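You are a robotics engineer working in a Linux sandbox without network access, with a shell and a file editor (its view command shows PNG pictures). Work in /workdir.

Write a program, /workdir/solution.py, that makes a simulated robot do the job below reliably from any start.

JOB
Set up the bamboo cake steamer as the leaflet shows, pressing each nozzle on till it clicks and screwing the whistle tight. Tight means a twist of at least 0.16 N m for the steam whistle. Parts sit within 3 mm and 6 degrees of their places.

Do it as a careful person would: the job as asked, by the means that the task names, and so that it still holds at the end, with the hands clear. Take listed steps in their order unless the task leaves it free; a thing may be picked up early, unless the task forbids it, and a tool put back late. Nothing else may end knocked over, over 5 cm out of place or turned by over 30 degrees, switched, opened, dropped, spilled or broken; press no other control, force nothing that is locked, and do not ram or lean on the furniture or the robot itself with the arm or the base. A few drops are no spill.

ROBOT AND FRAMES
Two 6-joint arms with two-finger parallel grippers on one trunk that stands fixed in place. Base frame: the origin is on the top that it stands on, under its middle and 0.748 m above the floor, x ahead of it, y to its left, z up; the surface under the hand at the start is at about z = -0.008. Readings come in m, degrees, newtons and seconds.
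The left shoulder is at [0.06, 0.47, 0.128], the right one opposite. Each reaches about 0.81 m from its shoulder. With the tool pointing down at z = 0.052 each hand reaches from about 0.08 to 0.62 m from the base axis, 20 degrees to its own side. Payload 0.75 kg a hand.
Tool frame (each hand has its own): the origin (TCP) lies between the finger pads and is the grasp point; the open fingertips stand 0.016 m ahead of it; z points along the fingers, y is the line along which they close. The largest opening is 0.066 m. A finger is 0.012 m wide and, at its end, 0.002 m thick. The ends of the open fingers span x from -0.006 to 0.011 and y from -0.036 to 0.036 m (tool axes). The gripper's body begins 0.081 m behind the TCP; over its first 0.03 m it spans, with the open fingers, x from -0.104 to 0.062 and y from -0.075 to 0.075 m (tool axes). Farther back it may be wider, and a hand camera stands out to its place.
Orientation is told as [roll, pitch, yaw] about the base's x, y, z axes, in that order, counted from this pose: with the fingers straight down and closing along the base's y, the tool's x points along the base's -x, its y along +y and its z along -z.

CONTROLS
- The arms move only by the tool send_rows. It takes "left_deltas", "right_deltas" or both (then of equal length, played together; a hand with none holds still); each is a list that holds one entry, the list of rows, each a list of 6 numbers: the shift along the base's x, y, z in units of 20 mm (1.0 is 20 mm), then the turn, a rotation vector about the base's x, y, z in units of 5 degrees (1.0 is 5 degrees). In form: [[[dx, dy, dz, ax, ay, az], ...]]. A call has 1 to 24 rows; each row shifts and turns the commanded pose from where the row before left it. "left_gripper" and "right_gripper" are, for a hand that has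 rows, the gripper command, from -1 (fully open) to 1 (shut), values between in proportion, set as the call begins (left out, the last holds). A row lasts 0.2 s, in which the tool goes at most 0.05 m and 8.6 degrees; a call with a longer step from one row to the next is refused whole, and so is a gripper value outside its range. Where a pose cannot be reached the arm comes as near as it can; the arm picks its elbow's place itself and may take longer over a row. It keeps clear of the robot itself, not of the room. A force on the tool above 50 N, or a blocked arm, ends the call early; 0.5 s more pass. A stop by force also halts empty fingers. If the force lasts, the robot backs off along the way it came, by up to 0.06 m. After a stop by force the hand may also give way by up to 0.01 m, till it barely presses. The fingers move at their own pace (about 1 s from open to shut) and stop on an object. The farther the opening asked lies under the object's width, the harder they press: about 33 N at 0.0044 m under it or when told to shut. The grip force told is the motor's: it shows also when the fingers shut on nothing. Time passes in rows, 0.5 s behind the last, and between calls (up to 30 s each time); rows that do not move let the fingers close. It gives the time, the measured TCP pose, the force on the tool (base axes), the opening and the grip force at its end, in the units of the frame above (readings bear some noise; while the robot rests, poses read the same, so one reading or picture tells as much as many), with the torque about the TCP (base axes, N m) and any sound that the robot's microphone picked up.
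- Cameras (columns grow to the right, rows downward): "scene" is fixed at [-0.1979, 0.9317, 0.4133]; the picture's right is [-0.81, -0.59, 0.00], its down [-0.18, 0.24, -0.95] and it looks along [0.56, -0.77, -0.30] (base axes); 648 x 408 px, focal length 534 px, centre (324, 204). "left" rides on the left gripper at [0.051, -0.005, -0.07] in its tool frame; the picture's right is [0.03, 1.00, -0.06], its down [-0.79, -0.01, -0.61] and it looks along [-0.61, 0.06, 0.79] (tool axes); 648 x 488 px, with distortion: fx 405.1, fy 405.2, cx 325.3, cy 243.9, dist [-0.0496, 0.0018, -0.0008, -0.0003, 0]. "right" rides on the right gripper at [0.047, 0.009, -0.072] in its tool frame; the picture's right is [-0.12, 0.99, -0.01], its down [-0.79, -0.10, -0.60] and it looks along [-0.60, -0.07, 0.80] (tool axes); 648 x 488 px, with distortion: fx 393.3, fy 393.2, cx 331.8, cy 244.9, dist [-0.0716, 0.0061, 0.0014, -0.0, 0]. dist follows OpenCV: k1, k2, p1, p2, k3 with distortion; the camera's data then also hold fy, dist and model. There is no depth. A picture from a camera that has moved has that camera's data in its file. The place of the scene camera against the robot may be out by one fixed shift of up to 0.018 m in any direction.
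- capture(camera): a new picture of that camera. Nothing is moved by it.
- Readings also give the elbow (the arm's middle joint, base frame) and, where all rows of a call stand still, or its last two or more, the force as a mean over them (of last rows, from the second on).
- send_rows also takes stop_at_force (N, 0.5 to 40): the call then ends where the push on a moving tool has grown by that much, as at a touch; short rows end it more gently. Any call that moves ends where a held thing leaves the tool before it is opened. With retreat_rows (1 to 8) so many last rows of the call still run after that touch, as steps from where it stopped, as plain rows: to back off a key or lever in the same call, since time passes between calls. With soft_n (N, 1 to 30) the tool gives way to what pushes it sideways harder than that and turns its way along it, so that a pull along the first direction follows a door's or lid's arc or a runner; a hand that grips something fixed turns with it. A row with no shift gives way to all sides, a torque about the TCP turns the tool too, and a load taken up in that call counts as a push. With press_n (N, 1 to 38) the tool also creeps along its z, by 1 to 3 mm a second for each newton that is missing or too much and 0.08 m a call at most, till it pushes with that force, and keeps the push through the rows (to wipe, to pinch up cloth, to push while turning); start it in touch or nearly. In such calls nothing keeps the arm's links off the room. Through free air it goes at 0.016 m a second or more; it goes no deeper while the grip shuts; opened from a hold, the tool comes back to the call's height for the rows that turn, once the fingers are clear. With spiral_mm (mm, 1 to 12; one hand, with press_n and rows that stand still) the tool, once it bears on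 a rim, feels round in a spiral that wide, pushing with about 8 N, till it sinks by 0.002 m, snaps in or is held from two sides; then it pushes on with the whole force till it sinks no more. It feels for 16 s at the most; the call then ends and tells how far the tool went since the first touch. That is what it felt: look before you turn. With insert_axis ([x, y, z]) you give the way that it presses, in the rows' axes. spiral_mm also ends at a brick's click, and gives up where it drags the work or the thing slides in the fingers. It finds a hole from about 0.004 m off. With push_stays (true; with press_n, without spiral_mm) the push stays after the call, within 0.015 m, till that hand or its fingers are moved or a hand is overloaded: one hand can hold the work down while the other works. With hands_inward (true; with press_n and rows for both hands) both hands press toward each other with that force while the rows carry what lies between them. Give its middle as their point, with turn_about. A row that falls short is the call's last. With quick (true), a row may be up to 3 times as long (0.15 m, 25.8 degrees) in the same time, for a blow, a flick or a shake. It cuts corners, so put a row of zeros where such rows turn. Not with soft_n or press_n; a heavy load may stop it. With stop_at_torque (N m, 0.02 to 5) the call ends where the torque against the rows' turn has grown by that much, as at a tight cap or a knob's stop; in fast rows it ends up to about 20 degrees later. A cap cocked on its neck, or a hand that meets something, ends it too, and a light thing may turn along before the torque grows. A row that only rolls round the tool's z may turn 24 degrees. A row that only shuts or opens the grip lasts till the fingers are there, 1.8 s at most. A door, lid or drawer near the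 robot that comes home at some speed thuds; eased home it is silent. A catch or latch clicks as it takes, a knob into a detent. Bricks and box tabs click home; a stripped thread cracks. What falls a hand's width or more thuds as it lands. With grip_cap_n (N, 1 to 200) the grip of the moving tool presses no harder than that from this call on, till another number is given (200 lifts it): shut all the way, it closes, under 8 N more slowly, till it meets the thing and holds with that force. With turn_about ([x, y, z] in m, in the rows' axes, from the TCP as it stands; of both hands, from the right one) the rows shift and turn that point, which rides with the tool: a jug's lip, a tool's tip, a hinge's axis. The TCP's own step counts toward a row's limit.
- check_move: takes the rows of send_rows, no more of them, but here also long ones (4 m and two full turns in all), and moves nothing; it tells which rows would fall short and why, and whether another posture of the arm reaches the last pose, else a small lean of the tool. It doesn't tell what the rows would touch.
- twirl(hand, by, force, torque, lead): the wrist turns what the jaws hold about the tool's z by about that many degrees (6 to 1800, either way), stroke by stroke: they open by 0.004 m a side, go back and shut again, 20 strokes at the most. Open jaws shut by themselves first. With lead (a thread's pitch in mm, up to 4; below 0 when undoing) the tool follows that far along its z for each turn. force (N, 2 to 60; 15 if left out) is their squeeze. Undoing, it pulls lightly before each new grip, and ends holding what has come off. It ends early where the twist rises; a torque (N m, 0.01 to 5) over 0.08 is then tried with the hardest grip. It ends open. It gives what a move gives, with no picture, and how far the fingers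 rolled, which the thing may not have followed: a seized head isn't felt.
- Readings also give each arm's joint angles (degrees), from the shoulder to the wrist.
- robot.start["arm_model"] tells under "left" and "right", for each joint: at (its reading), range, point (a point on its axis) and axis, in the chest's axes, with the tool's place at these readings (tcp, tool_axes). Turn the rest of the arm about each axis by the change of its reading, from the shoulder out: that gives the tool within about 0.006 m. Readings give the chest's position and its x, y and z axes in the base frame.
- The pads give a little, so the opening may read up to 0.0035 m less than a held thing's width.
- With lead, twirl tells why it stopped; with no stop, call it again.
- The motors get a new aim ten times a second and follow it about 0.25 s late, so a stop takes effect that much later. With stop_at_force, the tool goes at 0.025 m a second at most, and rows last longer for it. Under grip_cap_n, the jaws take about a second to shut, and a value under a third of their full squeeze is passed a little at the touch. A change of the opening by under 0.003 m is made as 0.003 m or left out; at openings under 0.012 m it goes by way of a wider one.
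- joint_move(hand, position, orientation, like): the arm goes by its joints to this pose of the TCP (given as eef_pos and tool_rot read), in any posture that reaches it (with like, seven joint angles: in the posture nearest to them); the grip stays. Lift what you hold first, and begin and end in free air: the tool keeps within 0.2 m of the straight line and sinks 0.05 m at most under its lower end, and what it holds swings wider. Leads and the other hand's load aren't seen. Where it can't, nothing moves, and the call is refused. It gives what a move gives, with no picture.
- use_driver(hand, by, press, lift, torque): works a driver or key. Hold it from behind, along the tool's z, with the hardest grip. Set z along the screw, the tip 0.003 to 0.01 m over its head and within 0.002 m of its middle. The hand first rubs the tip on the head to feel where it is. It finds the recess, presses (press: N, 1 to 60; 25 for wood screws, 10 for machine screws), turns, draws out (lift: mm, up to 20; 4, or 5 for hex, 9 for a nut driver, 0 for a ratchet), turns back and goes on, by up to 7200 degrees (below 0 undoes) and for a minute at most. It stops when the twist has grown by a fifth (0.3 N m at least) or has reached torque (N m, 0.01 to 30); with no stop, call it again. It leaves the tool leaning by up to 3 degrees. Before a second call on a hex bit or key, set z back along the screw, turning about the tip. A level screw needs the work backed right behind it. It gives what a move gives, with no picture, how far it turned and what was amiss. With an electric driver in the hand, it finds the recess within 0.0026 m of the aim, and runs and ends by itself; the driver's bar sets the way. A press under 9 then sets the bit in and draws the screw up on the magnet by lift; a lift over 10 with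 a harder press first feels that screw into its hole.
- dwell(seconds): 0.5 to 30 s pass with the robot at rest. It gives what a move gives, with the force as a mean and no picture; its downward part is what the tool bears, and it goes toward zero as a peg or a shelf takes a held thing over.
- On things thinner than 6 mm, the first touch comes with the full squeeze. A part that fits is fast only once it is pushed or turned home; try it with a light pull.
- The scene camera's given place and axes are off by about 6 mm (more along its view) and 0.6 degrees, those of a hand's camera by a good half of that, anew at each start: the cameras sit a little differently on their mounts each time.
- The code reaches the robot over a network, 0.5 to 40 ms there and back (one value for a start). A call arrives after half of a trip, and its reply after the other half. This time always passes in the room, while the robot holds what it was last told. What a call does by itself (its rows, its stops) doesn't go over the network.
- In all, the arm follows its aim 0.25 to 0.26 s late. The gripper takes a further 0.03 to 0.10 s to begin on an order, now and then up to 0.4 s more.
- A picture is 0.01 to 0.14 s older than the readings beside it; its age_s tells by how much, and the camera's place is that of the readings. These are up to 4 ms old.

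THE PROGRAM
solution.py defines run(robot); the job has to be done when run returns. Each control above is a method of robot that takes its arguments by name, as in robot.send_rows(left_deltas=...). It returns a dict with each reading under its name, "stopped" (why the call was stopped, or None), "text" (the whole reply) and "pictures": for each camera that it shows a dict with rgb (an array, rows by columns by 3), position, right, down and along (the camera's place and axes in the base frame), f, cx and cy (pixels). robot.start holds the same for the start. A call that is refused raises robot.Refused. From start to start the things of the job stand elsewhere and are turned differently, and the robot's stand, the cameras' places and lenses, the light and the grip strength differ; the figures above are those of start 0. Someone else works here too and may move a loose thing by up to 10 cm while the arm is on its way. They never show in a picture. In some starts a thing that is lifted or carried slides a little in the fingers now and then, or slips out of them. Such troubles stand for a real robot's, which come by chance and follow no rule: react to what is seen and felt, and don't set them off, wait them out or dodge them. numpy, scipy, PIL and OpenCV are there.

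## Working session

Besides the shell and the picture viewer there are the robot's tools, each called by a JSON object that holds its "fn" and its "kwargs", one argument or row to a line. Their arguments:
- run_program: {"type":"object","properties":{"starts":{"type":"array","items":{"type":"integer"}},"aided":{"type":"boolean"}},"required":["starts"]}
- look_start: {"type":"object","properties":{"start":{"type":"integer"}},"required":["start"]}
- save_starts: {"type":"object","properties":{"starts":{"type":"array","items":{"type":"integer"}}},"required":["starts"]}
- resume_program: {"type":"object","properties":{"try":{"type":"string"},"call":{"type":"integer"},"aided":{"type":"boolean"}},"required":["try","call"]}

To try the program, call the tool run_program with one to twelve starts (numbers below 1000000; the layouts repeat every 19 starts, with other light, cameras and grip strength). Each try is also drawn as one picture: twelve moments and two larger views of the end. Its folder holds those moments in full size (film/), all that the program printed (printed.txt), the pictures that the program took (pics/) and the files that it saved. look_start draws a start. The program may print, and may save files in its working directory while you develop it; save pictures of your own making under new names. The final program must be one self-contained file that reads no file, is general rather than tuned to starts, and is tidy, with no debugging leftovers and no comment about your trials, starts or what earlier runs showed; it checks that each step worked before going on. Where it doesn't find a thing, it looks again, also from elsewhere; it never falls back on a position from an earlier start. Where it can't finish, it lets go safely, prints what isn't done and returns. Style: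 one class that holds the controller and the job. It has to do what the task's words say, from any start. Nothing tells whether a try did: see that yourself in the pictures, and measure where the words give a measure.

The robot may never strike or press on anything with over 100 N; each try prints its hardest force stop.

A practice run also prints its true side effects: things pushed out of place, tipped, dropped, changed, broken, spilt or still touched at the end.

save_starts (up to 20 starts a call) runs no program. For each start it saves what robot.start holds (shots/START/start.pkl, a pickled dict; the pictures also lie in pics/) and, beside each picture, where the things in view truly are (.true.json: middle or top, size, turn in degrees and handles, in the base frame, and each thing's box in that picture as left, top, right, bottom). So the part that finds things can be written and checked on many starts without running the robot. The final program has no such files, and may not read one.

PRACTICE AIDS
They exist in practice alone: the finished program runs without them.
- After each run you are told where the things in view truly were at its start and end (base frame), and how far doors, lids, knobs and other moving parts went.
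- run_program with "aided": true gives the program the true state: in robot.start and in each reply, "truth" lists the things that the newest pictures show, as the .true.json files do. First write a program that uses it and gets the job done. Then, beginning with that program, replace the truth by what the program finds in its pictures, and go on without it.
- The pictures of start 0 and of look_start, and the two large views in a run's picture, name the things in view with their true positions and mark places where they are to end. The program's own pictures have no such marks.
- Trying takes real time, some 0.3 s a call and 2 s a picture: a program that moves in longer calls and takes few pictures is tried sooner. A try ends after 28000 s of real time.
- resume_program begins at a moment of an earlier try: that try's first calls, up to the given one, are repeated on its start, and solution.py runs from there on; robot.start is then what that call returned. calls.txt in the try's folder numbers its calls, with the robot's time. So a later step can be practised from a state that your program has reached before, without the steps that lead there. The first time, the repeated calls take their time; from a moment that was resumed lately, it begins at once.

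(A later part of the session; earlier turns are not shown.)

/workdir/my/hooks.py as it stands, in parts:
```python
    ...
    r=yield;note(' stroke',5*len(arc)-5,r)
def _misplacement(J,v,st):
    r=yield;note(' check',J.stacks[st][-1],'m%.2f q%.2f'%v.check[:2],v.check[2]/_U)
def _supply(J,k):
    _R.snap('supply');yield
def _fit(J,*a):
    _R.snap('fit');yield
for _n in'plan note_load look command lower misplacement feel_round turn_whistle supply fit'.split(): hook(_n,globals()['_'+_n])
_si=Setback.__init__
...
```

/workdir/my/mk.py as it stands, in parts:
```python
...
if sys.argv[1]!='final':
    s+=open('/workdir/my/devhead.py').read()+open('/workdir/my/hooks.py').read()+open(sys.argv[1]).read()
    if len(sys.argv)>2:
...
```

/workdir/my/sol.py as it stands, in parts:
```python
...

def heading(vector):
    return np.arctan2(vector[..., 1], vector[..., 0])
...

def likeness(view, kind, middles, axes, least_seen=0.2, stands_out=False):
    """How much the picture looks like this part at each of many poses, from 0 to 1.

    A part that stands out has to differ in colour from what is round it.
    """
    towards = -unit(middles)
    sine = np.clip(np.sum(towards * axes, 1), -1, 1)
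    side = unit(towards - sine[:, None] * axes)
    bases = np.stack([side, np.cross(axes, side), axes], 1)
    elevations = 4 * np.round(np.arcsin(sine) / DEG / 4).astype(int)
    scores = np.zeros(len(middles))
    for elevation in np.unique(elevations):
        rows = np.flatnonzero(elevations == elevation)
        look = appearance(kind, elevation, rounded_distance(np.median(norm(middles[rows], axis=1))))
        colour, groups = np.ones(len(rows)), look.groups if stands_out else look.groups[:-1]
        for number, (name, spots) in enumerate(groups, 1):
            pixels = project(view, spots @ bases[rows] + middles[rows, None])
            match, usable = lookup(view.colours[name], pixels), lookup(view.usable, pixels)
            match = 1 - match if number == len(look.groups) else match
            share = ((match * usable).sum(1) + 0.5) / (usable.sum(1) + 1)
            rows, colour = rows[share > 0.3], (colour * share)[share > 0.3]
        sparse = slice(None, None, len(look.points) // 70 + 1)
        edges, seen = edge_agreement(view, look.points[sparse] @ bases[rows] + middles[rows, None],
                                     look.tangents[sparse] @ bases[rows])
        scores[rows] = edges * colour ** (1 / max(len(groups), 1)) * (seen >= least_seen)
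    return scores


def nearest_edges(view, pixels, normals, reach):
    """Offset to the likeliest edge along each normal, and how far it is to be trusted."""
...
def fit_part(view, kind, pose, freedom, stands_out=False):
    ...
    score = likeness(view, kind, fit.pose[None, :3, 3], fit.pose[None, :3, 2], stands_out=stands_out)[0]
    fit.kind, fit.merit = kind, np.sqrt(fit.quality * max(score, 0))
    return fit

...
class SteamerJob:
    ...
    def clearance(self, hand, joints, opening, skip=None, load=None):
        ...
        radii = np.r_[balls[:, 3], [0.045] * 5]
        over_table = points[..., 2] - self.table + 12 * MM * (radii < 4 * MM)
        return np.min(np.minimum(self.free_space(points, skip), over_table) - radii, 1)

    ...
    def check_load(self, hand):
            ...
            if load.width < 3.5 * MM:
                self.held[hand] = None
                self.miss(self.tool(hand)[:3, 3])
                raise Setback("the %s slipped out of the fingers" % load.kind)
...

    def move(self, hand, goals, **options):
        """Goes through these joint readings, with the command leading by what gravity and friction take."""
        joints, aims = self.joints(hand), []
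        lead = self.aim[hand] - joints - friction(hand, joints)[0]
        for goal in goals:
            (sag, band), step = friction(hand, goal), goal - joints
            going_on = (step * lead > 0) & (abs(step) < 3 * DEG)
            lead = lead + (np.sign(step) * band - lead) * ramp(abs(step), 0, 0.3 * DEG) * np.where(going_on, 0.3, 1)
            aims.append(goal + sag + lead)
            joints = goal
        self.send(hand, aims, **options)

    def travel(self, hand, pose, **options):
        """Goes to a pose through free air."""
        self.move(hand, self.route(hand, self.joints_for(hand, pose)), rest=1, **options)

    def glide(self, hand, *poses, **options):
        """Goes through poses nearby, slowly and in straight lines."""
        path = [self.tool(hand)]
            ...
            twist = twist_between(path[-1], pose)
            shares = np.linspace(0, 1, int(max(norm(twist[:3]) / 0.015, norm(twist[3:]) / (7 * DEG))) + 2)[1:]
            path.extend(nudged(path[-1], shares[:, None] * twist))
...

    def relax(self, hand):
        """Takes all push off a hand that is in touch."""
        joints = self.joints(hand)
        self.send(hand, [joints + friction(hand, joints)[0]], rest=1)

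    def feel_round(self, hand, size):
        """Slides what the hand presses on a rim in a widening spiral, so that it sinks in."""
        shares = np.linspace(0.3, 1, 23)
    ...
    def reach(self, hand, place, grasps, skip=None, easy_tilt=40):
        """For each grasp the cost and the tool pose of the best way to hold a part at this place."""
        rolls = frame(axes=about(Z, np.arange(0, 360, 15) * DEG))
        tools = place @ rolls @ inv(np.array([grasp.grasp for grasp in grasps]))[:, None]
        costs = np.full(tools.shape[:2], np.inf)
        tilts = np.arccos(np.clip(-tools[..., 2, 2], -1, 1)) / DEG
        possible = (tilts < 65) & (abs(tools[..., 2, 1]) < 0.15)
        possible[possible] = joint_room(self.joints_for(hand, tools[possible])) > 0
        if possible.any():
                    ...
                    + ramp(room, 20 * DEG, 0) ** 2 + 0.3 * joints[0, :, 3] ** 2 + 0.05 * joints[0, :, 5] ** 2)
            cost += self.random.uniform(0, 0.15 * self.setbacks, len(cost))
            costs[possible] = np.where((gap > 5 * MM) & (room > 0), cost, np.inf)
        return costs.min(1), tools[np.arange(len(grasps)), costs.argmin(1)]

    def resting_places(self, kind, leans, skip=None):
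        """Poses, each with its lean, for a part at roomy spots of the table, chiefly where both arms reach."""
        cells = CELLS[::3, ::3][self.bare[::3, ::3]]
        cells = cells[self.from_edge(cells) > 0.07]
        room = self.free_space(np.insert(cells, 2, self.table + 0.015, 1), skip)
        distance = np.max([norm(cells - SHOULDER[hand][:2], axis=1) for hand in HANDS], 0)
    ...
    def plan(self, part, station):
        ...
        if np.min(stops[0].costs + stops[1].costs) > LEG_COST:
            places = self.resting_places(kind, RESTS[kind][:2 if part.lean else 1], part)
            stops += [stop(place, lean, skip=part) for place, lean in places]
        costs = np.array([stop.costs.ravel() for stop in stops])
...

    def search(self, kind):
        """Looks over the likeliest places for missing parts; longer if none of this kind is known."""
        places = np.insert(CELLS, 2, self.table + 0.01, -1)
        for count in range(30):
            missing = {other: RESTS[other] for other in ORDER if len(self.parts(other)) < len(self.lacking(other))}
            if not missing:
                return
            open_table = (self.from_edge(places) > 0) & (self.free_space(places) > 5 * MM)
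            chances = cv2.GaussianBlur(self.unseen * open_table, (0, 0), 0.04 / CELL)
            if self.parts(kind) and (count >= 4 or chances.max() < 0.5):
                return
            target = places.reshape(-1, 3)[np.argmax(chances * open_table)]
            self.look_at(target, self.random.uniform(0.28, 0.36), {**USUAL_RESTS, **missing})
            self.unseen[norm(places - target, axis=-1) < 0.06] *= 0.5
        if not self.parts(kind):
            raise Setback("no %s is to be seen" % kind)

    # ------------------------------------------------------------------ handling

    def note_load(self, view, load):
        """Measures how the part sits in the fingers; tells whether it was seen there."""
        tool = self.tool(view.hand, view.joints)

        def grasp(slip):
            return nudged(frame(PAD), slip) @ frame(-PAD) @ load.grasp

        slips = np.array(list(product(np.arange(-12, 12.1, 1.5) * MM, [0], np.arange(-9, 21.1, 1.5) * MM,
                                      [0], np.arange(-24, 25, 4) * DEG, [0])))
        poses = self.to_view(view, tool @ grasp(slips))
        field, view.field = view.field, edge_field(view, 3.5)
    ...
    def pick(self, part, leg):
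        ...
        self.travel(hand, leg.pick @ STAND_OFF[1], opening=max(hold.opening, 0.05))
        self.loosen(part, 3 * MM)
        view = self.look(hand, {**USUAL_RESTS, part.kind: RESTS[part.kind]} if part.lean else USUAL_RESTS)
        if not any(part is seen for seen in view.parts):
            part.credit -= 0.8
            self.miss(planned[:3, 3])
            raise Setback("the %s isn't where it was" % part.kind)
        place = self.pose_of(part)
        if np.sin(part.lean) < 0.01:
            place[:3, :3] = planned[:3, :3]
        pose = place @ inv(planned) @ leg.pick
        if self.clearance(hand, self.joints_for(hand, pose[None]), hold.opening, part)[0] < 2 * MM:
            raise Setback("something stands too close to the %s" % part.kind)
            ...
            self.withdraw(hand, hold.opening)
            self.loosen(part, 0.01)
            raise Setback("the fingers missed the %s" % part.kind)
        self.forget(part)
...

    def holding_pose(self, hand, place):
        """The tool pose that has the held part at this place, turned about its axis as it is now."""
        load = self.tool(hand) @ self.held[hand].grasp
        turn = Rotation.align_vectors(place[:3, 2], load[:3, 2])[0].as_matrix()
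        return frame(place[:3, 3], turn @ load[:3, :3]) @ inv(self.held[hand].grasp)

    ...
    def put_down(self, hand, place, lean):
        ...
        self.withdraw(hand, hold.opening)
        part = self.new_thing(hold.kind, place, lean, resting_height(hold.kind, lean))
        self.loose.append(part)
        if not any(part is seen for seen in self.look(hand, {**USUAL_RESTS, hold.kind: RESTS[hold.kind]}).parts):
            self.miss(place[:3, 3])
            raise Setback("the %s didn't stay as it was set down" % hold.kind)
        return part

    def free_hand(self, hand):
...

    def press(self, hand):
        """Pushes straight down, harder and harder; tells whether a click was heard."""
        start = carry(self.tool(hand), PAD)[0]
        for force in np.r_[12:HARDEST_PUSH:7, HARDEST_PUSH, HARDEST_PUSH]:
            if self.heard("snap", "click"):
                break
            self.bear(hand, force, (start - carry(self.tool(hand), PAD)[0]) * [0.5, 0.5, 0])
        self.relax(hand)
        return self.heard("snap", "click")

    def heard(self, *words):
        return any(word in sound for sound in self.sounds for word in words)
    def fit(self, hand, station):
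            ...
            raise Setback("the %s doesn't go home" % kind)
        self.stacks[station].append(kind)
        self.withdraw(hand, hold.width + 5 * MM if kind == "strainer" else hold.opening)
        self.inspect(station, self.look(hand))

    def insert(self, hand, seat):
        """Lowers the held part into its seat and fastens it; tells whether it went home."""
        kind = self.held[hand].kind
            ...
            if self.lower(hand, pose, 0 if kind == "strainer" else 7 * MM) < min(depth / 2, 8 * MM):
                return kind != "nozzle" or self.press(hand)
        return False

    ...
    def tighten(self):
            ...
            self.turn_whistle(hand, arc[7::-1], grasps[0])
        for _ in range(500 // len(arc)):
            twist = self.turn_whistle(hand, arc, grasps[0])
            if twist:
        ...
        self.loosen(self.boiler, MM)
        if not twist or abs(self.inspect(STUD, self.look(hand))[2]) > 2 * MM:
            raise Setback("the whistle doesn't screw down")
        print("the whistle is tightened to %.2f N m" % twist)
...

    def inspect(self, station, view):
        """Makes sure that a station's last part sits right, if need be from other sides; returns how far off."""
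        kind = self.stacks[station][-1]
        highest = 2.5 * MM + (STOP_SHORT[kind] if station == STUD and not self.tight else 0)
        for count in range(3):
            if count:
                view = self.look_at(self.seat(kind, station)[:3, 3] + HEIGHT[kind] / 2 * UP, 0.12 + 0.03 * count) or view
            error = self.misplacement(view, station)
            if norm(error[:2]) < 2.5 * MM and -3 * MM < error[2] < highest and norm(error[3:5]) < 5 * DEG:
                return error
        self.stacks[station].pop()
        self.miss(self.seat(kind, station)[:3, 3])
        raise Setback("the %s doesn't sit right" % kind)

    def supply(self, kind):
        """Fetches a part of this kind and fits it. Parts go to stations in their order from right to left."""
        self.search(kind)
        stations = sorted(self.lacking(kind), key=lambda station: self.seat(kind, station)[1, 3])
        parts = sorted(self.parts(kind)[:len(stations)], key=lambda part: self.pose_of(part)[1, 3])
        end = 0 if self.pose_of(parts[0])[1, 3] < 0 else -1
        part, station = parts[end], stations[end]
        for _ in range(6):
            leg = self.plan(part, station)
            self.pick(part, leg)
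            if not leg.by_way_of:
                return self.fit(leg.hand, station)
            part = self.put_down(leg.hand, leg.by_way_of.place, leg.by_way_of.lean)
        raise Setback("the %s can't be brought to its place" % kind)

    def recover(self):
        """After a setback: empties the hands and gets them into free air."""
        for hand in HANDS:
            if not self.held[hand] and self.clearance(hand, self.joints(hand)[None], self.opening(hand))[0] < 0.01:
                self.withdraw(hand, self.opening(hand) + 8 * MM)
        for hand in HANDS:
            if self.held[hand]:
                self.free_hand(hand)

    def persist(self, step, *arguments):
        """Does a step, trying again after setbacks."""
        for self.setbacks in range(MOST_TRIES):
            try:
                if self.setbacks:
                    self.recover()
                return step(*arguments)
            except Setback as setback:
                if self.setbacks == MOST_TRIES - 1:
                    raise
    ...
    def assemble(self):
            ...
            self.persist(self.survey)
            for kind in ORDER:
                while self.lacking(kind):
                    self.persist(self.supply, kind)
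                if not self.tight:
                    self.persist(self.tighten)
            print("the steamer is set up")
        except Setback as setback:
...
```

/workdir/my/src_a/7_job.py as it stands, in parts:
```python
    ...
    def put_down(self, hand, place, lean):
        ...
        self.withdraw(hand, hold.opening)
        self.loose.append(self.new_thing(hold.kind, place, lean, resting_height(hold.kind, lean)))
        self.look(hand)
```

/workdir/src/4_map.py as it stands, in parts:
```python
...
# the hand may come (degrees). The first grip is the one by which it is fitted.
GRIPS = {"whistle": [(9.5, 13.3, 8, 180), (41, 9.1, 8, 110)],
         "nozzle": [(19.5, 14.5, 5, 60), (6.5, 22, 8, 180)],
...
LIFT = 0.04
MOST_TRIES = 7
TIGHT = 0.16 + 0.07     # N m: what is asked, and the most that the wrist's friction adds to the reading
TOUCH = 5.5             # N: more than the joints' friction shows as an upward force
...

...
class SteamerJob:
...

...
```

```bash
cd /workdir && head -9 runs/021_start1/dev.txt | tr -s ' '; python my/tr.py 021_start1 whistle 58 90; python my/dv.py t 021_start1 70 78 | cut -c1-90; head -24 runs/021_start3/dev.txt | tr -s ' ' | cut -c1-100; python my/tr.py 021_start3 whistle 58 125; python my/dv.py t 021_start3 62 69 | cut -c1-90;  python my/dv.py t 021_start3 96 107 | cut -c1-90
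```

```text
[58] PLAN whistle [ 503 -480 28] 96 st 4 r tilt 1 via [ 15 -234] 96
[60] look r - whi [0, 0, 0, 0, 0]
[71] load m0.62 0.60 [ 0.2 -0.2 -0.2 -0. 0.4 -0. ] w 18.9/20.2 tilt 1
[71] look r - [-1, 0, 0, 0, 0]
[76] lower -0.5 F [2.1, -9.7, 13.1]
[79] look r - [-1, 0, 0, 0, 0]
[79] SETBACK the whistle didn't stay as it was set down
[81] look r - noz noz lid lid whi str [0, 0, 0, 0, 0]
[81] PLAN whistle [ 13 -236 -225] 96 st 4 r tilt 36 via [ 30 -159] 0

70 put_down/bring r [   5.7 -225.2   25.9] y-225 F [0 0 2] T 0.04 w18.9 33  
71 capture
72 supply/put_down r [   6.2 -225.7   12.6] y-225 F [-1  1  2] T 0.03 w18.9 32  
73 put_down/lower r [   6.3 -227.1    6.7] y-225 F [0 0 2] T 0.03 w18.9 33  
74 put_down/lower r [   6.1 -226.9    4.3] y-225 F [ 0 -1  6] T 0.04 w18.9 33  
75 put_down/lower r [   6.2 -226.9    4.1] y-225 F [ 0 -4 10] T 0.02 w18.9 32  
76 lower/bear r [   6.2 -226.7    4.2] y-225 F [  2 -10  13] T -0.01 w18.9 33  
77 withdraw/set_grip r [   6.3 -225.8    2.8] y-225 F [ 0 -2  2] T 0.01 w35.8 0  
78 put_down/withdraw r [  17.5 -237.7   71.4] y-225 F [-1  0 -3] T -0.01 w35.8 0  
[58] PLAN whistle [555 268 -34] 96 st 4 l tilt 1 via [-29 185] 96
[60] look l - whi [0, 0, 0, 0, 0]
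[67] EVENT stopped in row 5 (left hand): the held thing left the tool; the commanded pose is now the
[69] SETBACK the whistle slipped out of the fingers
[71] look l - whi [0, 0, 0, 0, 0]
[71] PLAN whistle [ 392 340 -203] 96 st 4 l tilt 4 via [ 75 215] 96
[73] look l - whi [0, 0, 0, 0, 0]
[81] load m0.62 0.62 [ 0.1 0.2 0.2 -0. -0.2 0.1] w 28.8/29.3 tilt 4
[81] look l - [-1, 0, 0, 0, 0]
[86] lower -0.2 F [-0.9, 0.7, 7.5]
[89] look l - whi [0, 0, 0, 0, 0]
[89] PLAN whistle [ 74 214 0] 96 st 4 l tilt 41 via [ -74 -144] 0
[92] look l - str whi [0, 0, 0, 0, 0]
[97] SETBACK there is no clear way for the left arm
[100] load m0.56 0.56 [ 0. 0. 0. 0. 0.1 -0. ] w 19.1/20.1 tilt 55
[100] look l - str lid [-1, 0, 0, 0, 0]
[105] lower -0.6 F [-0.4, -0.8, 1.6]
[108] look l - str [-1, 0, 0, 0, 0]
[108] SETBACK the whistle didn't stay as it was set down
[111] look l - whi str [0, 0, 0, 0, 0]
[111] PLAN whistle [ 77 214 0] 0 st 4 l tilt 0 via [105 -69] 0
[113] look l - whi str [0, 0, 0, 0, 0]
[121] load m0.53 0.51 [ 0. 0.1 -0.1 -0. -0.1 0. ] w 19.1/20.1 tilt 0
[121] look l - noz str [-1, 0, 0, 0, 0]

62 supply/pick l [536.9 282.   15.5] y-34 F [ 0 -1  2] T -0.03 w45.0 0  
63 pick/settle l [538.6 279.3  10.1] y-34 F [ 1 -1  1] T 0.0 w45.0 0  
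64 pick/settle l [538.7 279.9   9.7] y-34 F [ 1 -1  1] T -0.01 w45.0 0  
65 pick/set_grip l [538.8 280.4   9.5] y-34 F [-2  1  1] T -0.01 w29.0 31  
66 supply/pick l [538.4 280.3  45.7] y-34 F [ 0  0 -4] T -0.02 w29.0 31  
67 bring/travel l [435.2 242.6 110.7] y-46 F [ 1 -2  1] T 0.01 w0.0 21  {'stopped': 'stopp
68 travel/regain_aim l [435.2 242.6 110.7] y-46 F [ 1 -1  0] T 0.05 w0.0 22  
69 travel/check_load r [ 305.8 -502.8  250.3] y-8 F [-2  1 -2] T 0.01 w66.0 0  
96 pick/set_grip l [ 86.2 214.1   5.4] y-0 F [3 0 4] T -0.06 w19.1 30  
97 supply/pick l [ 87.  213.8  42.8] y-1 F [-1  0 -4] T 0.02 w19.1 31  
98 bring/travel l [ 74.9 215.2  78.9] y15 F [1 0 0] T 0.07 w19.1 31  
99 put_down/bring l [ 74.  213.9  61. ] y15 F [0 0 0] T 0.11 w19.1 30  
100 capture
101 free_hand/put_down l [ 74.8 214.8  47.1] y15 F [-1  0  1] T 0.06 w19.1 31  
102 put_down/lower l [ 75.1 215.   40.9] y15 F [-1 -1  0] T 0.11 w19.1 31  
103 put_down/lower l [ 75.1 214.6  39.3] y15 F [-1  0  5] T 0.04 w19.1 30  
104 put_down/lower l [ 75.7 214.2  39.3] y15 F [-3  1 10] T 0.09 w19.1 31  
105 lower/bear l [ 76.4 214.1  39.2] y15 F [ 0 -1  2] T 0.06 w19.1 31  
106 withdraw/set_grip l [ 76.6 214.   38.9] y15 F [ 0 -1  1] T 0.04 w36.2 0  
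107 put_down/withdraw l [ 12.5 195.2  63.3] y15 F [2 3 0] T -0.1 w36.2 0  
```

```bash
cd /workdir && python my/tr.py 021_start4 nozzle 195 208; python my/dv.py t 021_start4 196 203 | cut -c1-90; python my/tr.py 021_start8 lid 531 541; python my/dv.py t 021_start8 532 538 | cut -c1-90; python my/tr.py 021_start3 nozzle 278 288;  python my/dv.py t 021_start3 279 285 | cut -c1-90; python my/tr.py 021_start0 'bamboo' 300 306
```

```text
198:290 -464 7 0
196 pick/travel r [ 327.6 -508.9   83.6] y-15 F [ 1 -1  2] T 0.02 w50.0 0  
197 capture
198 supply/pick r [ 343.7 -511.4   42.8] y-15 F [0 0 2] T 0.05 w37.9 0  
199 supply/pick r [ 345.1 -512.5   19.6] y-15 F [1 0 1] T 0.0 w37.9 0  
200 pick/settle r [ 345.8 -512.7   13.3] y-15 F [0 1 2] T -0.04 w37.9 0  
201 pick/set_grip r [ 345.4 -512.6   12.3] y-14 F [-1  0  1] T -0.02 w0.0 25  
202 withdraw/set_grip r [ 344.5 -512.9   11.5] y-14 F [2 1 1] T 0.01 w37.9 0  
203 pick/withdraw r [ 326.4 -507.4   81.2] y-15 F [ 0  0 -2] T -0.04 w37.9 0  
534:265 -17 6 0 | 535:276 -28 6 0
532 pick/travel l [215.2  51.   76.3] y-61 F [ 2 -5  0] T -0.04 w49.7 0  
533 capture
534 supply/pick l [222.4  36.6  40.4] y-61 F [-2  5  0] T 0.03 w31.7 0  
535 supply/pick l [224.2  34.8  21.1] y-61 F [ 0 -1  1] T 0.01 w31.7 0  
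536 pick/settle l [223.3  37.7  11.9] y-61 F [ 0 -2  2] T -0.01 w31.7 0  
537 pick/set_grip l [223.4  37.5  11.4] y-61 F [ 1 -1  2] T 0.07 w0.0 25  
538 withdraw/set_grip l [223.3  37.9  10.3] y-61 F [-1  0  1] T 0.02 w32.0 0  
280:221 -394 5 0 | 281:232 -375 5 0
279 capture
280 supply/pick r [ 202.7 -448.6   39.8] y0 F [0 1 2] T -0.01 w42.3 0  
281 supply/pick r [ 194.4 -448.6   18.3] y1 F [0 0 2] T 0.01 w42.3 0  
282 pick/settle r [ 192.1 -448.4   14.2] y1 F [1 0 2] T 0.04 w42.3 0  
283 pick/settle r [ 189.8 -447.8   12.1] y1 F [3 2 0] T 0.01 w42.3 0  
284 pick/set_grip r [ 189.7 -447.8   12.1] y1 F [2 0 0] T 0.01 w0.0 24  
285 withdraw/set_grip r [ 189.7 -447.8   12.1] y1 F [2 1 0] T 0.03 w42.3 0  
304:289 542 25 0 | 305:287 543 25 0 | 306:265 558 25 0
```

```bash
cd /workdir && cat > my/wd.py <<'E'
import sys;sys.path.insert(0,'/workdir/my')
from dv import *
ims=[]
for name,n in(('021_start1',79),('021_start3',108),('021_start1',131)):
    R=Run(name);J,h=R.job(n);v=J.take_picture(h);J.prepare(v);im=cv2.imread(R.files[n])
    ps=[p for p in J.loose if p.kind=='whistle'];P=J.to_view(v,J.pose_of(ps[-1]) if ps else shifted(J.seat('whistle',4),5*MM*UP))
    f=fit_part(v,'whistle',P,freedoms(P,[3*MM]*3,[3,3,0]),True);dots(im,v,carry(f.pose,round_edges('whistle',inv(f.pose)[:3,3])[0]));ims.append(im)
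    print(f.merit,f.quality,f.seen,len(f.rows),[(round(x.merit,2),round(x.lean/DEG)) for x in J.spot_parts(v,{'whistle':(0,96)})])
mont(ims,3,430)
E
python my/wd.py; python my/dv.py t 021_start1 123 129 | cut -c1-90; python my/tr.py 021_start1 whistle 120 224; sed -n '10,40p' runs/021_start1/dev.txt | grep -E 'lower|stroke|check' | tr -s ' '
```

```text
0.6927525374405854 0.7154594586113614 133 206 [(np.float64(0.21), 96)]
0.0 0.7611515763274913 133 141 [(np.float64(0.0), 0)]
0.7423750076907988 0.7322595286493564 123 123 [(np.float64(0.21), 0), (np.float64(0.25), 0), (np.float64(0.22), 96)]
123 insert/settle r [ 384.7 -179.6  102.1] y71 F [-3 -2 -1] T -0.03 w28.8 32  
124 insert/settle r [ 385.  -179.1  103.6] y71 F [-2 -1 -3] T -0.02 w28.8 32  
125 insert/lower r [ 384.7 -179.1   99.5] y72 F [0 2 1] T 0.01 w28.8 32  
126 insert/lower r [ 384.8 -179.6   94.7] y72 F [-1  0  3] T 0.01 w28.5 33  
127 insert/lower r [ 384.9 -179.2   93.9] y71 F [ 1 -1 14] T 0.01 w28.2 33  
128 lower/bear r [ 384.9 -179.2   94. ] y71 F [-2 -3  4] T -0.09 w28.2 33  
129 withdraw/set_grip r [ 385.1 -177.8   94.2] y71 F [1 0 2] T -0.01 w45.4 0  

[96] lower -0.9 F [0.3, -2.0, 2.4]
[128] lower 1.3 F [-2.4, -3.0, 4.5]
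[131] check whistle m0.73 q0.73 [-0.9 -1.7 5.9 0.2 -0.4 0. ]
[135] check whistle m0.83 q0.84 [-0.4 -0.3 5.9 -0. 0.4 0. ]
[137] check whistle m0.70 q0.71 [-0.5 -0.4 5.1 -0.1 -0.4 -0. ]
[156] stroke 240 None
[170] stroke 240 None
[184] stroke 240 None
[200] stroke 240 None
[215] stroke 240 None
[221] stroke 240 0.45413763596984325
[224] check whistle m0.71 q0.72 [-0.1 -1.2 1.6 0.4 0. 0. ]
```

View /workdir/my/z.png

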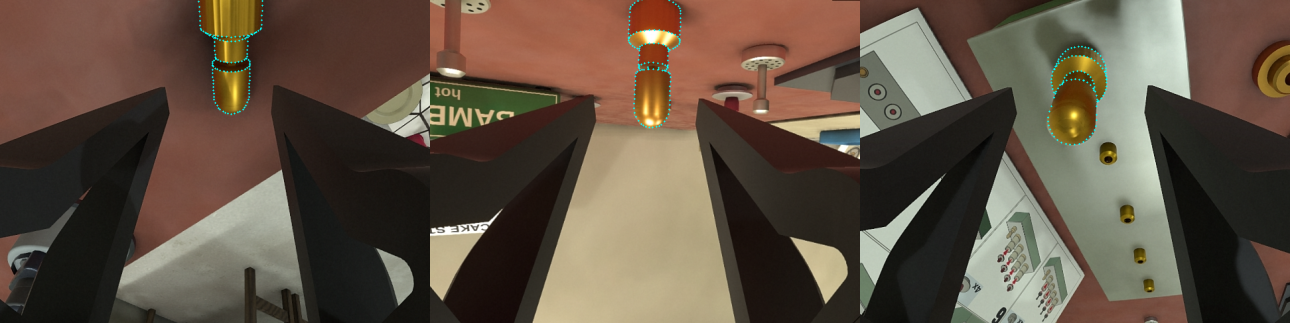

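```bash
cd /workdir && cp -r src my/src_c && cat > my/e4.py <<'E'
import sys;sys.path.insert(0,'my')
from ed import *
# ---- vision
fn('likeness','''
def likeness(view, kind, middles, axes, least_seen=0.2, stands_out=False):
    """How much the picture looks like this part at each of many poses, from 0 to 1.

    A part that stands out has to show its colours, and to differ in them from what is round it.
    """
    towards = -unit(middles)
    sine = np.clip(np.sum(towards * axes, 1), -1, 1)
    side = unit(towards - sine[:, None] * axes)
    bases = np.stack([side, np.cross(axes, side), axes], 1)
    elevations = 4 * np.round(np.arcsin(sine) / DEG / 4).astype(int)
    scores = np.zeros(len(middles))
    for elevation in np.unique(elevations):
        rows = np.flatnonzero(elevations == elevation)
        look = appearance(kind, elevation, rounded_distance(np.median(norm(middles[rows], axis=1))))
        colour, groups = np.ones(len(rows)), look.groups if stands_out else look.groups[:-1]
        for number, (name, spots) in enumerate(groups, 1):
            pixels = project(view, spots @ bases[rows] + middles[rows, None])
            match, usable = lookup(view.colours[name], pixels), lookup(view.usable, pixels)
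            match = 1 - match if number == len(look.groups) else match
            share = ((match * usable).sum(1) + 0.5) / (usable.sum(1) + 1)
            kept = share > 0.3 * stands_out
            rows, colour = rows[kept], (colour * np.maximum(share, 0.2))[kept]
        sparse = slice(None, None, len(look.points) // 70 + 1)
        edges, seen = edge_agreement(view, look.points[sparse] @ bases[rows] + middles[rows, None],
                                     look.tangents[sparse] @ bases[rows])
        scores[rows] = edges * colour ** (1 / max(len(groups), 1)) * (seen >= least_seen)
    return scores
''')
rep('''    fit.kind, fit.merit = kind, np.sqrt(fit.quality * max(score, 0))
''','''    fit.kind, fit.merit = kind, max(np.sqrt(fit.quality * max(score, 0)), 0 if stands_out else fit.quality - 0.2)
''')
me('spot_parts','''
    def floor(self, view, level, middle=None, reach=None):
        """Points at a level over the table: round a middle, or all that the camera looks down on."""
        eye, height = self.camera(view.hand, view.joints)[:3, 3], self.table + level * self.scale
        if middle is None:
            middle, reach = eye, 1.2 * abs(eye[2] - height)
        steps = np.arange(-reach, reach, 2.5 * MM)
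        grid = np.stack(np.meshgrid(steps, steps, [0]), -1).reshape(-1, 3)
        return grid[norm(grid, axis=1) < reach] + [*middle[:2], height]

    def spot(self, view, kind, lean, floor, sway=2, stands_out=False):
        """Fits of the parts of a kind that touch a floor and lean by so much, give or take sway (degrees)."""
        if not len(floor):
            return []
        camera = self.camera(view.hand, view.joints)
        into, drop = inv(camera), max(camera[2, 3] - floor[0, 2], 0.08)
        middles = carry(into, floor) / self.scale + resting_height(kind, lean) * into[:3, 2]
        if len(floor) > 200:
            span = int(RADIUS[kind] * view.focal[0] / (drop + 0.05)) * 2 + 1
            nearby = cv2.blur(view.colours[MATERIAL[kind]] * view.usable, (span, span)) * view.usable
            middles = middles[lookup(nearby, project(view, middles)) > 0.15]
        turns = np.arange(0, 360, 10 / max(np.sin(lean), 1e-6)) * DEG
        axes = into[:3, :3] @ about(Z, turns) @ about(Y, lean)
        scores = likeness(view, kind, np.repeat(middles, len(axes), 0), np.tile(axes[:, :, 2], (len(middles), 1)),
                          0.7 if stands_out else 0.45, stands_out).reshape(-1, len(axes))
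        freedom = freedoms(into, [4 * MM, 4 * MM, 0.04 * drop], [sway, sway, 10 * (len(axes) > 1)])
        fits = []
        while len(fits) < (8 if stands_out else 2) and scores.max(initial=0) > (0.25 if stands_out else 0.08):
            where, turn = np.unravel_index(scores.argmax(), scores.shape)
            fit = fit_part(view, kind, frame(middles[where], axes[turn]), freedom, stands_out)
            fit.lean, fit.height = lean, resting_height(kind, lean) + (floor[0, 2] - self.table) / self.scale
            fits.append(fit)
            scores[norm(middles - middles[where], axis=1) < RADIUS[kind]] = 0
        return fits

    def spot_parts(self, view, rests, level=0.0):
        """All parts that a picture shows resting in one of these ways, at this level over the table."""
        floor = self.floor(view, level)
        return [fit for kind in rests for lean in rests[kind]
                for fit in self.spot(view, kind, lean * DEG, floor, stands_out=True)]

    def spot_stray(self, view, kind, floor, leans=np.arange(0, 181, 15) * DEG, stands_out=False):
        """The best fit, if there is a good one, of a part that may lean on something or lie on it."""
        fits = [fit for lean in leans for fit in self.spot(view, kind, lean, floor, 8, stands_out) if fit.merit > 0.52]
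        for fit in fits:
            place = self.from_view(view, fit.pose)
            fit.lean = np.arccos(np.clip(place[2, 2], -1, 1))
            fit.height = (place[2, 3] - self.table) / self.scale
            fit.pose = self.to_view(view, frame(place[:3, 3], about(Z, heading(place[:3, 2])) @ about(Y, fit.lean)))
        return sorted(fits, key=lambda fit: fit.merit * fit.seen ** 0.25)[-1:]

    def spot_again(self, view, part):
        """Fits of a known part, close to where it is thought to be."""
        level = part.height - resting_height(part.kind, part.lean)
        floor = self.floor(view, level, self.pose_of(part)[:3, 3], 15 * MM)
        if np.isclose(level, 0):
            return [fit for fit in self.spot(view, part.kind, part.lean, floor) if fit.merit > 0.5]
        return self.spot_stray(view, part.kind, floor, np.clip(part.lean + np.array([-12, 0, 12]) * DEG, 0, np.pi))

    def spot_on_boiler(self, view, kind):
        """Fits of a part that lies on the boiler's top, or askew at a station that lacks it."""
        fits = []
        for station in self.lacking(kind):
            level = BOILER[2] + SEAT[kind] + ENTRY[kind] - 6 * MM
            floor = self.floor(view, level, self.seat(kind, station)[:3, 3], 18 * MM)
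            fits += self.spot_stray(view, kind, floor, np.arange(0, 46, 15) * DEG)
        floor = self.floor(view, BOILER[2])
        floor = floor[np.all(abs(carry(inv(self.pose_of(self.boiler)), floor)) < BOILER * self.scale, 1)]
        return fits + self.spot_stray(self.without_stacks(view), kind, floor, stands_out=MATERIAL[kind] == "brass")

    def without_stacks(self, view):
        view = Record(**{**vars(view), "usable": view.usable.copy()})
        for station, stack in enumerate(self.stacks):
            for kind in stack:
                hide(view, carry(self.to_view(view, self.seat(kind, station)), 1.1 * skin_of(kind)))
        return view

    def table_only(self, view):
        """The view without what the boiler and the leaflet cover."""
        view, into = self.without_stacks(view), inv(self.camera(view.hand, view.joints))
        box = np.array(list(product(np.linspace(-1, 1, 12), np.linspace(-1, 1, 4), (-1, 0))))
        hide(view, carry(into @ self.pose_of(self.boiler), box * BOILER * self.scale))
        sheet = np.array([[LEAFLET_RIDGE[0] * up, side, LEAFLET_RIDGE[1] * up]
                          for up, side in product(np.linspace(0.04, 1, 8), np.linspace(-0.48, 0.48, 12))])
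        hide(view, carry(into @ self.room.leaflet, sheet * self.room.leaflet_width))
        return view
''')
rep('''            if (part.kind, part.lean, part.height) == (sighting.kind, sighting.lean, sighting.height)
''','''            if (part.kind, part.lean) == (sighting.kind, sighting.lean) and np.isclose(part.height, sighting.height)
''')
me('note_surroundings','''
    def note_surroundings(self, view, rests, fits=()):
        """Notes the parts on the table, and those of further fits; returns the parts seen."""
        view = self.table_only(view)
        seen = self.note_parts(view, [*self.spot_parts(view, rests), *fits])
        self.drop_stale_parts(view, seen)
        return seen
''')
me('look','''
    def look(self, hand, rests=USUAL_RESTS, further=lambda view: []):
        """Takes a picture and notes all that it shows; further may find more parts in it."""
        view = self.take_picture(hand)
        self.prepare(view)
        drift = np.arange(ARM_STATE[hand].start, ARM_STATE[hand].start + 6)
        self.spread[drift, drift] += (0.04 * DEG) ** 2
        view.load_seen = self.held[hand] and self.note_load(view, self.held[hand])
        view.boiler_seen = self.note_boiler(view)
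        rests = {kind: rests[kind] for kind in rests if self.lacking(kind)}
        view.parts = self.note_surroundings(view, rests, further(view))
        self.note_table(view)
        return view

    def look_for(self, hand, part):
        """Looks at a part from where the hand is; returns it as it is now, unless it has moved or turned much."""
        pose = self.pose_of(part)
        self.loosen(part, 4 * MM)
        for seen in self.look(hand, further=lambda view: self.spot_again(view, part)).parts:
            change = self.pose_of(seen) - pose
            if seen.kind == part.kind and norm(change[:3, 3]) < 0.02 and norm(change[:3, 2]) < 20 * DEG:
                return seen
        self.forget(part)
        self.miss(pose[:3, 3])
        raise Setback("the %s isn't where it was" % part.kind)
''')
me('look_at','''
    def look_at(self, target, distance, **how):
        """Looks at a place with whichever hand sees it best; gives nothing if neither can."""
        hand, pose = self.vantage(target, distance)
        if hand is None:
            return None
        self.park(HANDS[hand == "left"])
        self.travel(hand, pose, opening=None if self.held[hand] else FULL_OPENING)
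        return self.look(hand, **how)
''')
me('search','''
    def search(self, kind):
        """Looks over the likeliest places for missing parts; longer, and in all ways, if it has none of this kind."""
        def further(view):
            fits = self.spot_on_boiler(view, kind) if kind in missing and self.dropped else []
            if count >= 6:
                fits += self.spot_stray(self.table_only(view), kind, self.floor(view, 0), stands_out=True)
            return fits

        places = np.insert(CELLS, 2, self.table + 0.01, -1)
        on_boiler = np.all(abs(carry(inv(self.pose_of(self.boiler)), places)) < BOILER * self.scale, -1)
        possible = (self.from_edge(places) > 0) & (self.free_space(places) > 5 * MM) | on_boiler & self.dropped
        places[on_boiler] += BOILER[2] * UP
        for count in range(20):
            missing = {other: RESTS[other] for other in ORDER if len(self.parts(other)) < len(self.lacking(other))}
            chances = cv2.GaussianBlur(self.unseen * possible, (0, 0), 0.04 / CELL) * possible
            if not missing or self.parts(kind) and (count >= 6 or chances.max() < 0.5):
                return
            target = places.reshape(-1, 3)[chances.argmax()]
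            view = self.look_at(target, self.random.uniform(0.24, 0.34), rests={**USUAL_RESTS, **missing},
                                further=further)
            self.unseen[norm(places - target, axis=-1) < 0.08] *= 0.4
            for station in self.lacking(kind) if view and kind == "strainer" and self.dropped else []:
                if self.height_in_place(view, kind, station) is not None:
                    self.stacks[station].append(kind)
                    raise Setback("a strainer has fallen into its place")
        if not self.parts(kind):
            raise Setback("no %s is to be seen" % kind)
''')
rep('''        self.tight = False
''','''        self.dropped = False                    # whether a part may have come to lie on the boiler
        self.tight = False
''')
rep('''                self.held[hand] = None
                self.miss(''','''                self.held[hand], self.dropped = None, True
                self.miss(''')
rep('''        self.loosen(part, 3 * MM)
        view = self.look(hand, {**USUAL_RESTS, part.kind: RESTS[part.kind]} if part.lean else USUAL_RESTS)
        if not any(part is seen for seen in view.parts):
            part.credit -= 0.8
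            self.miss(planned[:3, 3])
            raise Setback("the %s isn't where it was" % part.kind)
        place = self.pose_of(part)
        if np.sin(part.lean) < 0.01:
            place[:3, :3] = planned[:3, :3]
        pose = place @ inv(planned) @ leg.pick
''','''        part = self.look_for(hand, part)
        pose = brought_to(planned, self.pose_of(part)) @ inv(planned) @ leg.pick
''')
rep('''            self.loosen(part, 0.01)
            raise Setback("the fingers missed the %s" % part.kind)''','''            self.look_for(hand, part)
            raise Setback("the fingers missed the %s" % part.kind)''')
rep('''def heading(vector):''','''def brought_to(pose, place):
    """The pose of a round part moved to a place, with the least turn that lines up its axis."""
    return frame(place[:3, 3], Rotation.align_vectors(place[:3, 2], pose[:3, 2])[0].as_matrix() @ pose[:3, :3])


def heading(vector):''')
me('holding_pose','''
    def holding_pose(self, hand, place):
        """The tool pose that has the held part at this place."""
        return brought_to(self.tool(hand) @ self.held[hand].grasp, place) @ inv(self.held[hand].grasp)
''')
rep('''        part = self.new_thing(hold.kind, place, lean, resting_height(hold.kind, lean))
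        self.loose.append(part)
        if not any(part is seen for seen in self.look(hand, {**USUAL_RESTS, hold.kind: RESTS[hold.kind]}).parts):
            self.miss(place[:3, 3])
            raise Setback("the %s didn't stay as it was set down" % hold.kind)
        return part
''','''        self.loose.append(self.new_thing(hold.kind, place, lean, resting_height(hold.kind, lean)))
        return self.look_for(hand, self.loose[-1])
''')
# ---- motion
me('send','''
    def paced(self, hand, start, end):
        """The joint angles of each row from start to end: the nearer the hand is to things, the slower it goes."""
        shares = np.linspace(0, 1, 41)
        poses = forward(hand, start + np.outer(shares, end - start))
        shifts, turns = norm(twist_between(poses[:-1], poses[1:]).reshape(-1, 2, 3), axis=-1).T
        tips = poses[1:, :3, 3] - 0.03 * UP * bool(self.held[hand])
        strides = np.interp(np.minimum(self.free_space(tips), tips[:, 2] - 0.07), [0.04, 0.13], [0.012, 0.045])
        times = np.r_[0, np.cumsum(np.maximum(shifts / strides, turns / (8 * DEG)) + 1e-9)]
        return start + np.outer(np.interp(np.linspace(0, times[-1], int(times[-1]) + 2)[1:], times, shares), end - start)

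    def send(self, hand, aims, opening=None, rest=0):
        """Leads the command through these joint angles."""
        path, options = [self.aim[hand]], {}
        for aim in aims:
            path.extend(self.paced(hand, path[-1], aim))
        poses = forward(hand, np.array(path + path[-1:] * rest))
        rows = twist_between(poses[:-1], poses[1:]) / np.repeat([20 * MM, 5 * DEG], 3)
        if opening is not None:
            options[hand + "_gripper"] = float(np.clip(1 - 2 * opening / FULL_OPENING, -1, 1))
        for first in range(0, len(rows), 24):
            self.command("send_rows", **{hand + "_deltas": [rows[first:first + 24].round(6).tolist()]}, **options)
            if self.reading["stopped"]:
                break
        self.aim[hand], stopped = path[-1], self.reading["stopped"]
        if stopped:
            self.regain_aim(hand)
        self.check_load(hand)
        if stopped:
            raise Setback("the %s arm was stopped: %s" % (hand, stopped))
''')
me('move','''
    def move(self, hand, goals, **options):
        """Goes through these joint readings, with the command leading by what gravity and friction take.

        Where a joint turns back, its command first crosses the friction's band, so that all joints set off together.
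        """
        joints, aims = self.joints(hand), [self.aim[hand]]
        lead = self.aim[hand] - joints - friction(hand, joints)[0]
        for goal in goals:
            (sag, band), step = friction(hand, goal), goal - joints
            going_on = (step * lead > 0) & (abs(step) < 3 * DEG)
            change = (np.sign(step) * band - lead) * ramp(abs(step), 0, 0.3 * DEG) * np.where(going_on, 0.3, 1)
            if abs(change).max() > DEG:
                aims.append(aims[-1] + 0.8 * change)
            joints, lead = goal, lead + change
            aims.append(goal + sag + lead)
        self.send(hand, aims[1:], **options)
''')
rep("norm(twist[:3]) / 0.015","norm(twist[:3]) / 0.02")
me('relax','''
    def relax(self, hand):
        """Takes the push off a hand that is in touch, without pulling."""
        joints = self.joints(hand)
        sag, band = friction(hand, joints)
        self.send(hand, [joints + sag + np.clip(self.aim[hand] - joints - sag, -0.8 * band, 0.8 * band)], rest=1)
''')
rep('''        over_table = points[..., 2] - self.table + 12 * MM * (radii < 4 * MM)
''','''        over_table = (points[..., 2] - self.table) * np.where(radii < 4 * MM, 4, 1)
''')
# ---- planning
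rep("(41, 9.1, 8, 110)","(41, 9.1, 6, 110)")
rep('''        rolls = frame(axes=about(Z, np.arange(0, 360, 15) * DEG))
''','''        rolls = frame(axes=about(Z, np.arange(0, 360, 15 if skip is None else 5) * DEG))
''')
rep('''        possible = (tilts < 65) & (abs(tools[..., 2, 1]) < 0.15)
''','''        possible = (tilts < 65) & (abs(tools[..., 2, 1]) < (0.15 if skip is None else 0.6))
''')
rep('''            cost += self.random.uniform(0, 0.15 * self.setbacks, len(cost))
            costs[possible] = np.where((gap > 5 * MM) & (room > 0), cost, np.inf)''','''            cost += 3 * abs(poses[:, 2, 1]) + 8 * ramp(gap, 5 * MM, 0)
            cost += self.random.uniform(0, 0.15 * self.setbacks, len(cost))
            costs[possible] = np.where((gap > 0) & (room > 0), cost, np.inf)''')
rep("stop(place, lean, skip=part) for place, lean in places","stop(place, lean) for place, lean in places")
rep("RESTS[kind][:2 if part.lean else 1], part)","RESTS[kind][:2 if part.lean > 45 * DEG else 1])")
rep("def resting_places(self, kind, leans, skip=None):","def resting_places(self, kind, leans):")
rep("self.table + 0.015, 1), skip)","self.table + 0.015, 1))")
rep("cells = cells[self.from_edge(cells) > 0.07]","cells = cells[(self.from_edge(cells) > 0.08) & (cells[:, 0] > 0.05)]")
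rep("hold.opening, part)[0] < 2 * MM:","hold.opening, part)[0] < -2 * MM:")
rep("MOST_TRIES = 7","MOST_TRIES = 12")
rep("HARDEST_PUSH = 40 ","HARDEST_PUSH = 43 ")
# ---- fitting
me('press','''
    def press(self, hand):
        """Pushes straight down, harder and harder till the part clicks, and then on, so that it lies flat."""
        start, since_click = self.tool(hand), 0
        for force in [*range(15, HARDEST_PUSH, 7), *[HARDEST_PUSH] * 4]:
            since_click += self.clicked()
            if since_click > 3 or since_click > 1 and self.push(hand) > 24:
                break
            self.bear(hand, 33 if since_click else force, self.off(hand, start) * [-0.5, -0.5, 0])
        self.relax(hand)
''')
me('heard','''
    def clicked(self):
        return any(word in sound for sound in self.sounds for word in ("snap", "click"))
''')
rep('''                return kind != "nozzle" or self.press(hand)
''','''                return True
''')
rep("Lowers the held part into its seat and fastens it; tells whether it went home.","Lowers the held part toward its seat; tells whether it found its way in.")
rep('''        self.stacks[station].append(kind)
        self.withdraw(hand, hold.width + 5 * MM if kind == "strainer" else hold.opening)
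        self.inspect(station, self.look(hand))
''','''        if kind == "nozzle":
            self.press(hand)
        self.stacks[station].append(kind)
        self.withdraw(hand, hold.width + 5 * MM if kind == "strainer" else hold.opening)
        view = self.look(hand)
        if not (kind == "nozzle" and self.clicked()):
            self.inspect(station, view)
''')
me('misplacement','''
    def height_in_place(self, view, kind, station):
        """How far over its seat the picture shows a part, if it shows it sitting right."""
        highest = 8 * MM if kind == "whistle" else 3.5 * MM
        kind = kind.replace("strainer", "knob")
        seat = self.to_view(view, self.seat(kind, station))
        fit = fit_part(view, kind, seat, freedoms(seat, [2 * MM] * 3, [3, 3, 0]))
        error = twist_between(self.seat(kind, station), self.from_view(view, fit.pose))
        view.check = (fit.merit, fit.quality, error)
        straight_on = norm(error[:2]) < 2.8 * MM and norm(error[3:5]) < 5 * DEG
        return error[2] if fit.merit > 0.4 and straight_on and -3.5 * MM < error[2] < highest else None
''')
me('inspect','''
    def inspect(self, station, view):
        """Makes sure that a station's last part sits right, if need be from other sides; returns how high."""
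        kind = self.stacks[station][-1]
        top = self.seat(kind, station)[:3, 3] + HEIGHT[kind] / 2 * UP
        for distance in (0.15, 0.18, 0.21, None):
            height = self.height_in_place(view, kind, station)
            if height is not None:
                return height
            view = distance and self.look_at(top, distance) or view
        self.stacks[station].pop()
        askew = self.note_parts(view, self.spot_on_boiler(view, kind))
        if not askew and self.height_in_place(view, self.stacks[station][-1], station) is None:
            self.stacks[station].append(kind)
            print("the %s covers its seat, but can't be made out well" % kind)
            return np.inf
        self.dropped = True
        self.miss(top)
        raise Setback("the %s doesn't sit right" % kind)
''')
rep('''        for _ in range(500 // len(arc)):
''','''        for turned in range(0, 2500, 5 * len(arc) - 5):
''')
rep('''        if not twist or abs(self.inspect(STUD, self.look(hand))[2]) > 2 * MM:
''','''        height = self.inspect(STUD, self.look(hand))
        if not twist or turned < 500 and height > 2.2 * MM:
''')
me('supply','''
    def supply(self, kind):
        """Fetches a part of this kind and fits it: one that lies on the boiler first, else the outermost."""
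        self.search(kind)
        stations = sorted(self.lacking(kind), key=lambda station: self.seat(kind, station)[1, 3])
        parts = sorted(self.parts(kind)[:len(stations)], key=lambda part: self.pose_of(part)[1, 3])
        end = 0 if self.pose_of(parts[0])[1, 3] < 0 else -1
        part, station = parts[end], stations[end]
        for stray in self.parts(kind):
            if stray.height > BOILER[2]:
                part, place = stray, self.pose_of(stray)
                station = min(stations, key=lambda station: norm((self.seat(kind, station) - place)[:2, 3]))
        for _ in range(6):
            leg = self.plan(part, station)
            self.pick(part, leg)
            if not leg.by_way_of:
                return self.fit(leg.hand, station)
            part = self.put_down(leg.hand, leg.by_way_of.place, leg.by_way_of.lean)
        raise Setback("the %s can't be brought to its place" % kind)

    def advance(self):
        """Does the leaflet's next step; tells when a last look at each station has shown all done."""
        kind = next((kind for kind in ORDER if self.lacking(kind)), None)
        if kind != "whistle" and not self.tight:
            return self.tighten()
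        if kind:
            return self.supply(kind)
        for station in range(STUD):
            view = self.look_at(self.seat("lid", station)[:3, 3], 0.18)
            if view:
                self.inspect(station, view)
        return True
''')
rep('''            for kind in ORDER:
                while self.lacking(kind):
                    self.persist(self.supply, kind)
                if not self.tight:
                    self.persist(self.tighten)
''','''            if not any(self.persist(self.advance) for _ in range(30)):
                raise Setback("parts keep coming off")
''')
E
python my/e4.py && python - <<'E'
s=open('/workdir/my/hooks.py').read()
s=s.replace("def _misplacement(J,v,st):\n    r=yield;note(' check',J.stacks[st][-1],","def _height_in_place(J,v,k,st):\n    r=yield;note(' check',k,'ok' if r is not None else 'NOTE',").replace("misplacement feel","height_in_place feel")
s=s.replace("def _fit(J,*a):\n    _R.snap('fit');yield","def _fit(J,h,st):\n    _R.snap('fit');yield\n    if J.stacks[st][-1]=='nozzle': J.height_in_place(J.last_view[h],'nozzle',st)")
open('/workdir/my/hooks.py','w').write(s)
E
sh my/build.sh; cat > my/t1.py <<'E'
import sys,time;sys.path.insert(0,'/workdir/my')
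from dv import *
def show(J,v,F): return [(round(float(f.merit),2),int(f.seen),round(f.lean/DEG),(J.from_view(v,f.pose)[:3,3]*1000).round().tolist()) for f in F]
for name,n in(('021_start1',79),('021_start3',108)):
    R=Run(name);J,h=R.job(n);v=J.take_picture(h);J.prepare(v);print(show(J,v,J.spot_again(v,[p for p in J.loose if p.kind=='whistle'][-1])))
for name in('021_start1','021_start8'):
    R=Run(name)
    for n in sorted(R.files)[26:]:
        if name[-1]=='1' and n<560: continue
        J,h=R.job(n);kind=next((k for k in ORDER if J.lacking(k)),None);v=J.take_picture(h);J.prepare(v)
        if kind and not J.held[h] and J.note_boiler(v):
            t=time.time();F=J.spot_on_boiler(v,kind);print(n,kind,'%.0fs'%(time.time()-t),show(J,v,F),end=' | ')
E
python my/t1.py
```

```text
[(0.69, 133, 96, [13.0, -236.0, 8.0])]
[(0.57, 131, 0, [76.0, 214.0, 27.0])]
568 nozzle 2s [(0.8, 152, 0, [344.0, -152.0, 89.0])] | 570 nozzle 2s [(0.84, 120, 0, [388.0, -113.0, 89.0]), (0.75, 120, 0, [345.0, -152.0, 89.0])] | 572 nozzle 2s [(0.86, 110, 0, [388.0, -115.0, 90.0]), (0.84, 95, 0, [345.0, -153.0, 89.0])] | 648 nozzle 0s [] | 111 nozzle 0s [] | 113 nozzle 0s [] | 172 nozzle 0s [] | 174 nozzle 0s [] | 199 nozzle 0s [] | 223 nozzle 0s [] | 250 nozzle 0s [] | 276 tube 6s [] | 295 tube 3s [(0.56, 105, 91, [423.0, 145.0, 87.0])] | 317 tube 3s [] | 340 tube 2s [] | 342 tube 1s [] | 357 tube 1s [] | 360 tube 0s [] | 378 strainer 4s [] | 380 strainer 0s [] | 401 strainer 4s [] | 422 strainer 2s [] | 425 strainer 0s [] | 442 strainer 3s [] | 444 strainer 0s [] | 462 lid 3s [] | 485 lid 6s [] | 487 lid 0s [] | 509 lid 3s [] | 531 lid 3s [] | 541 lid 0s [] | 543 lid 0s [] | 
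```

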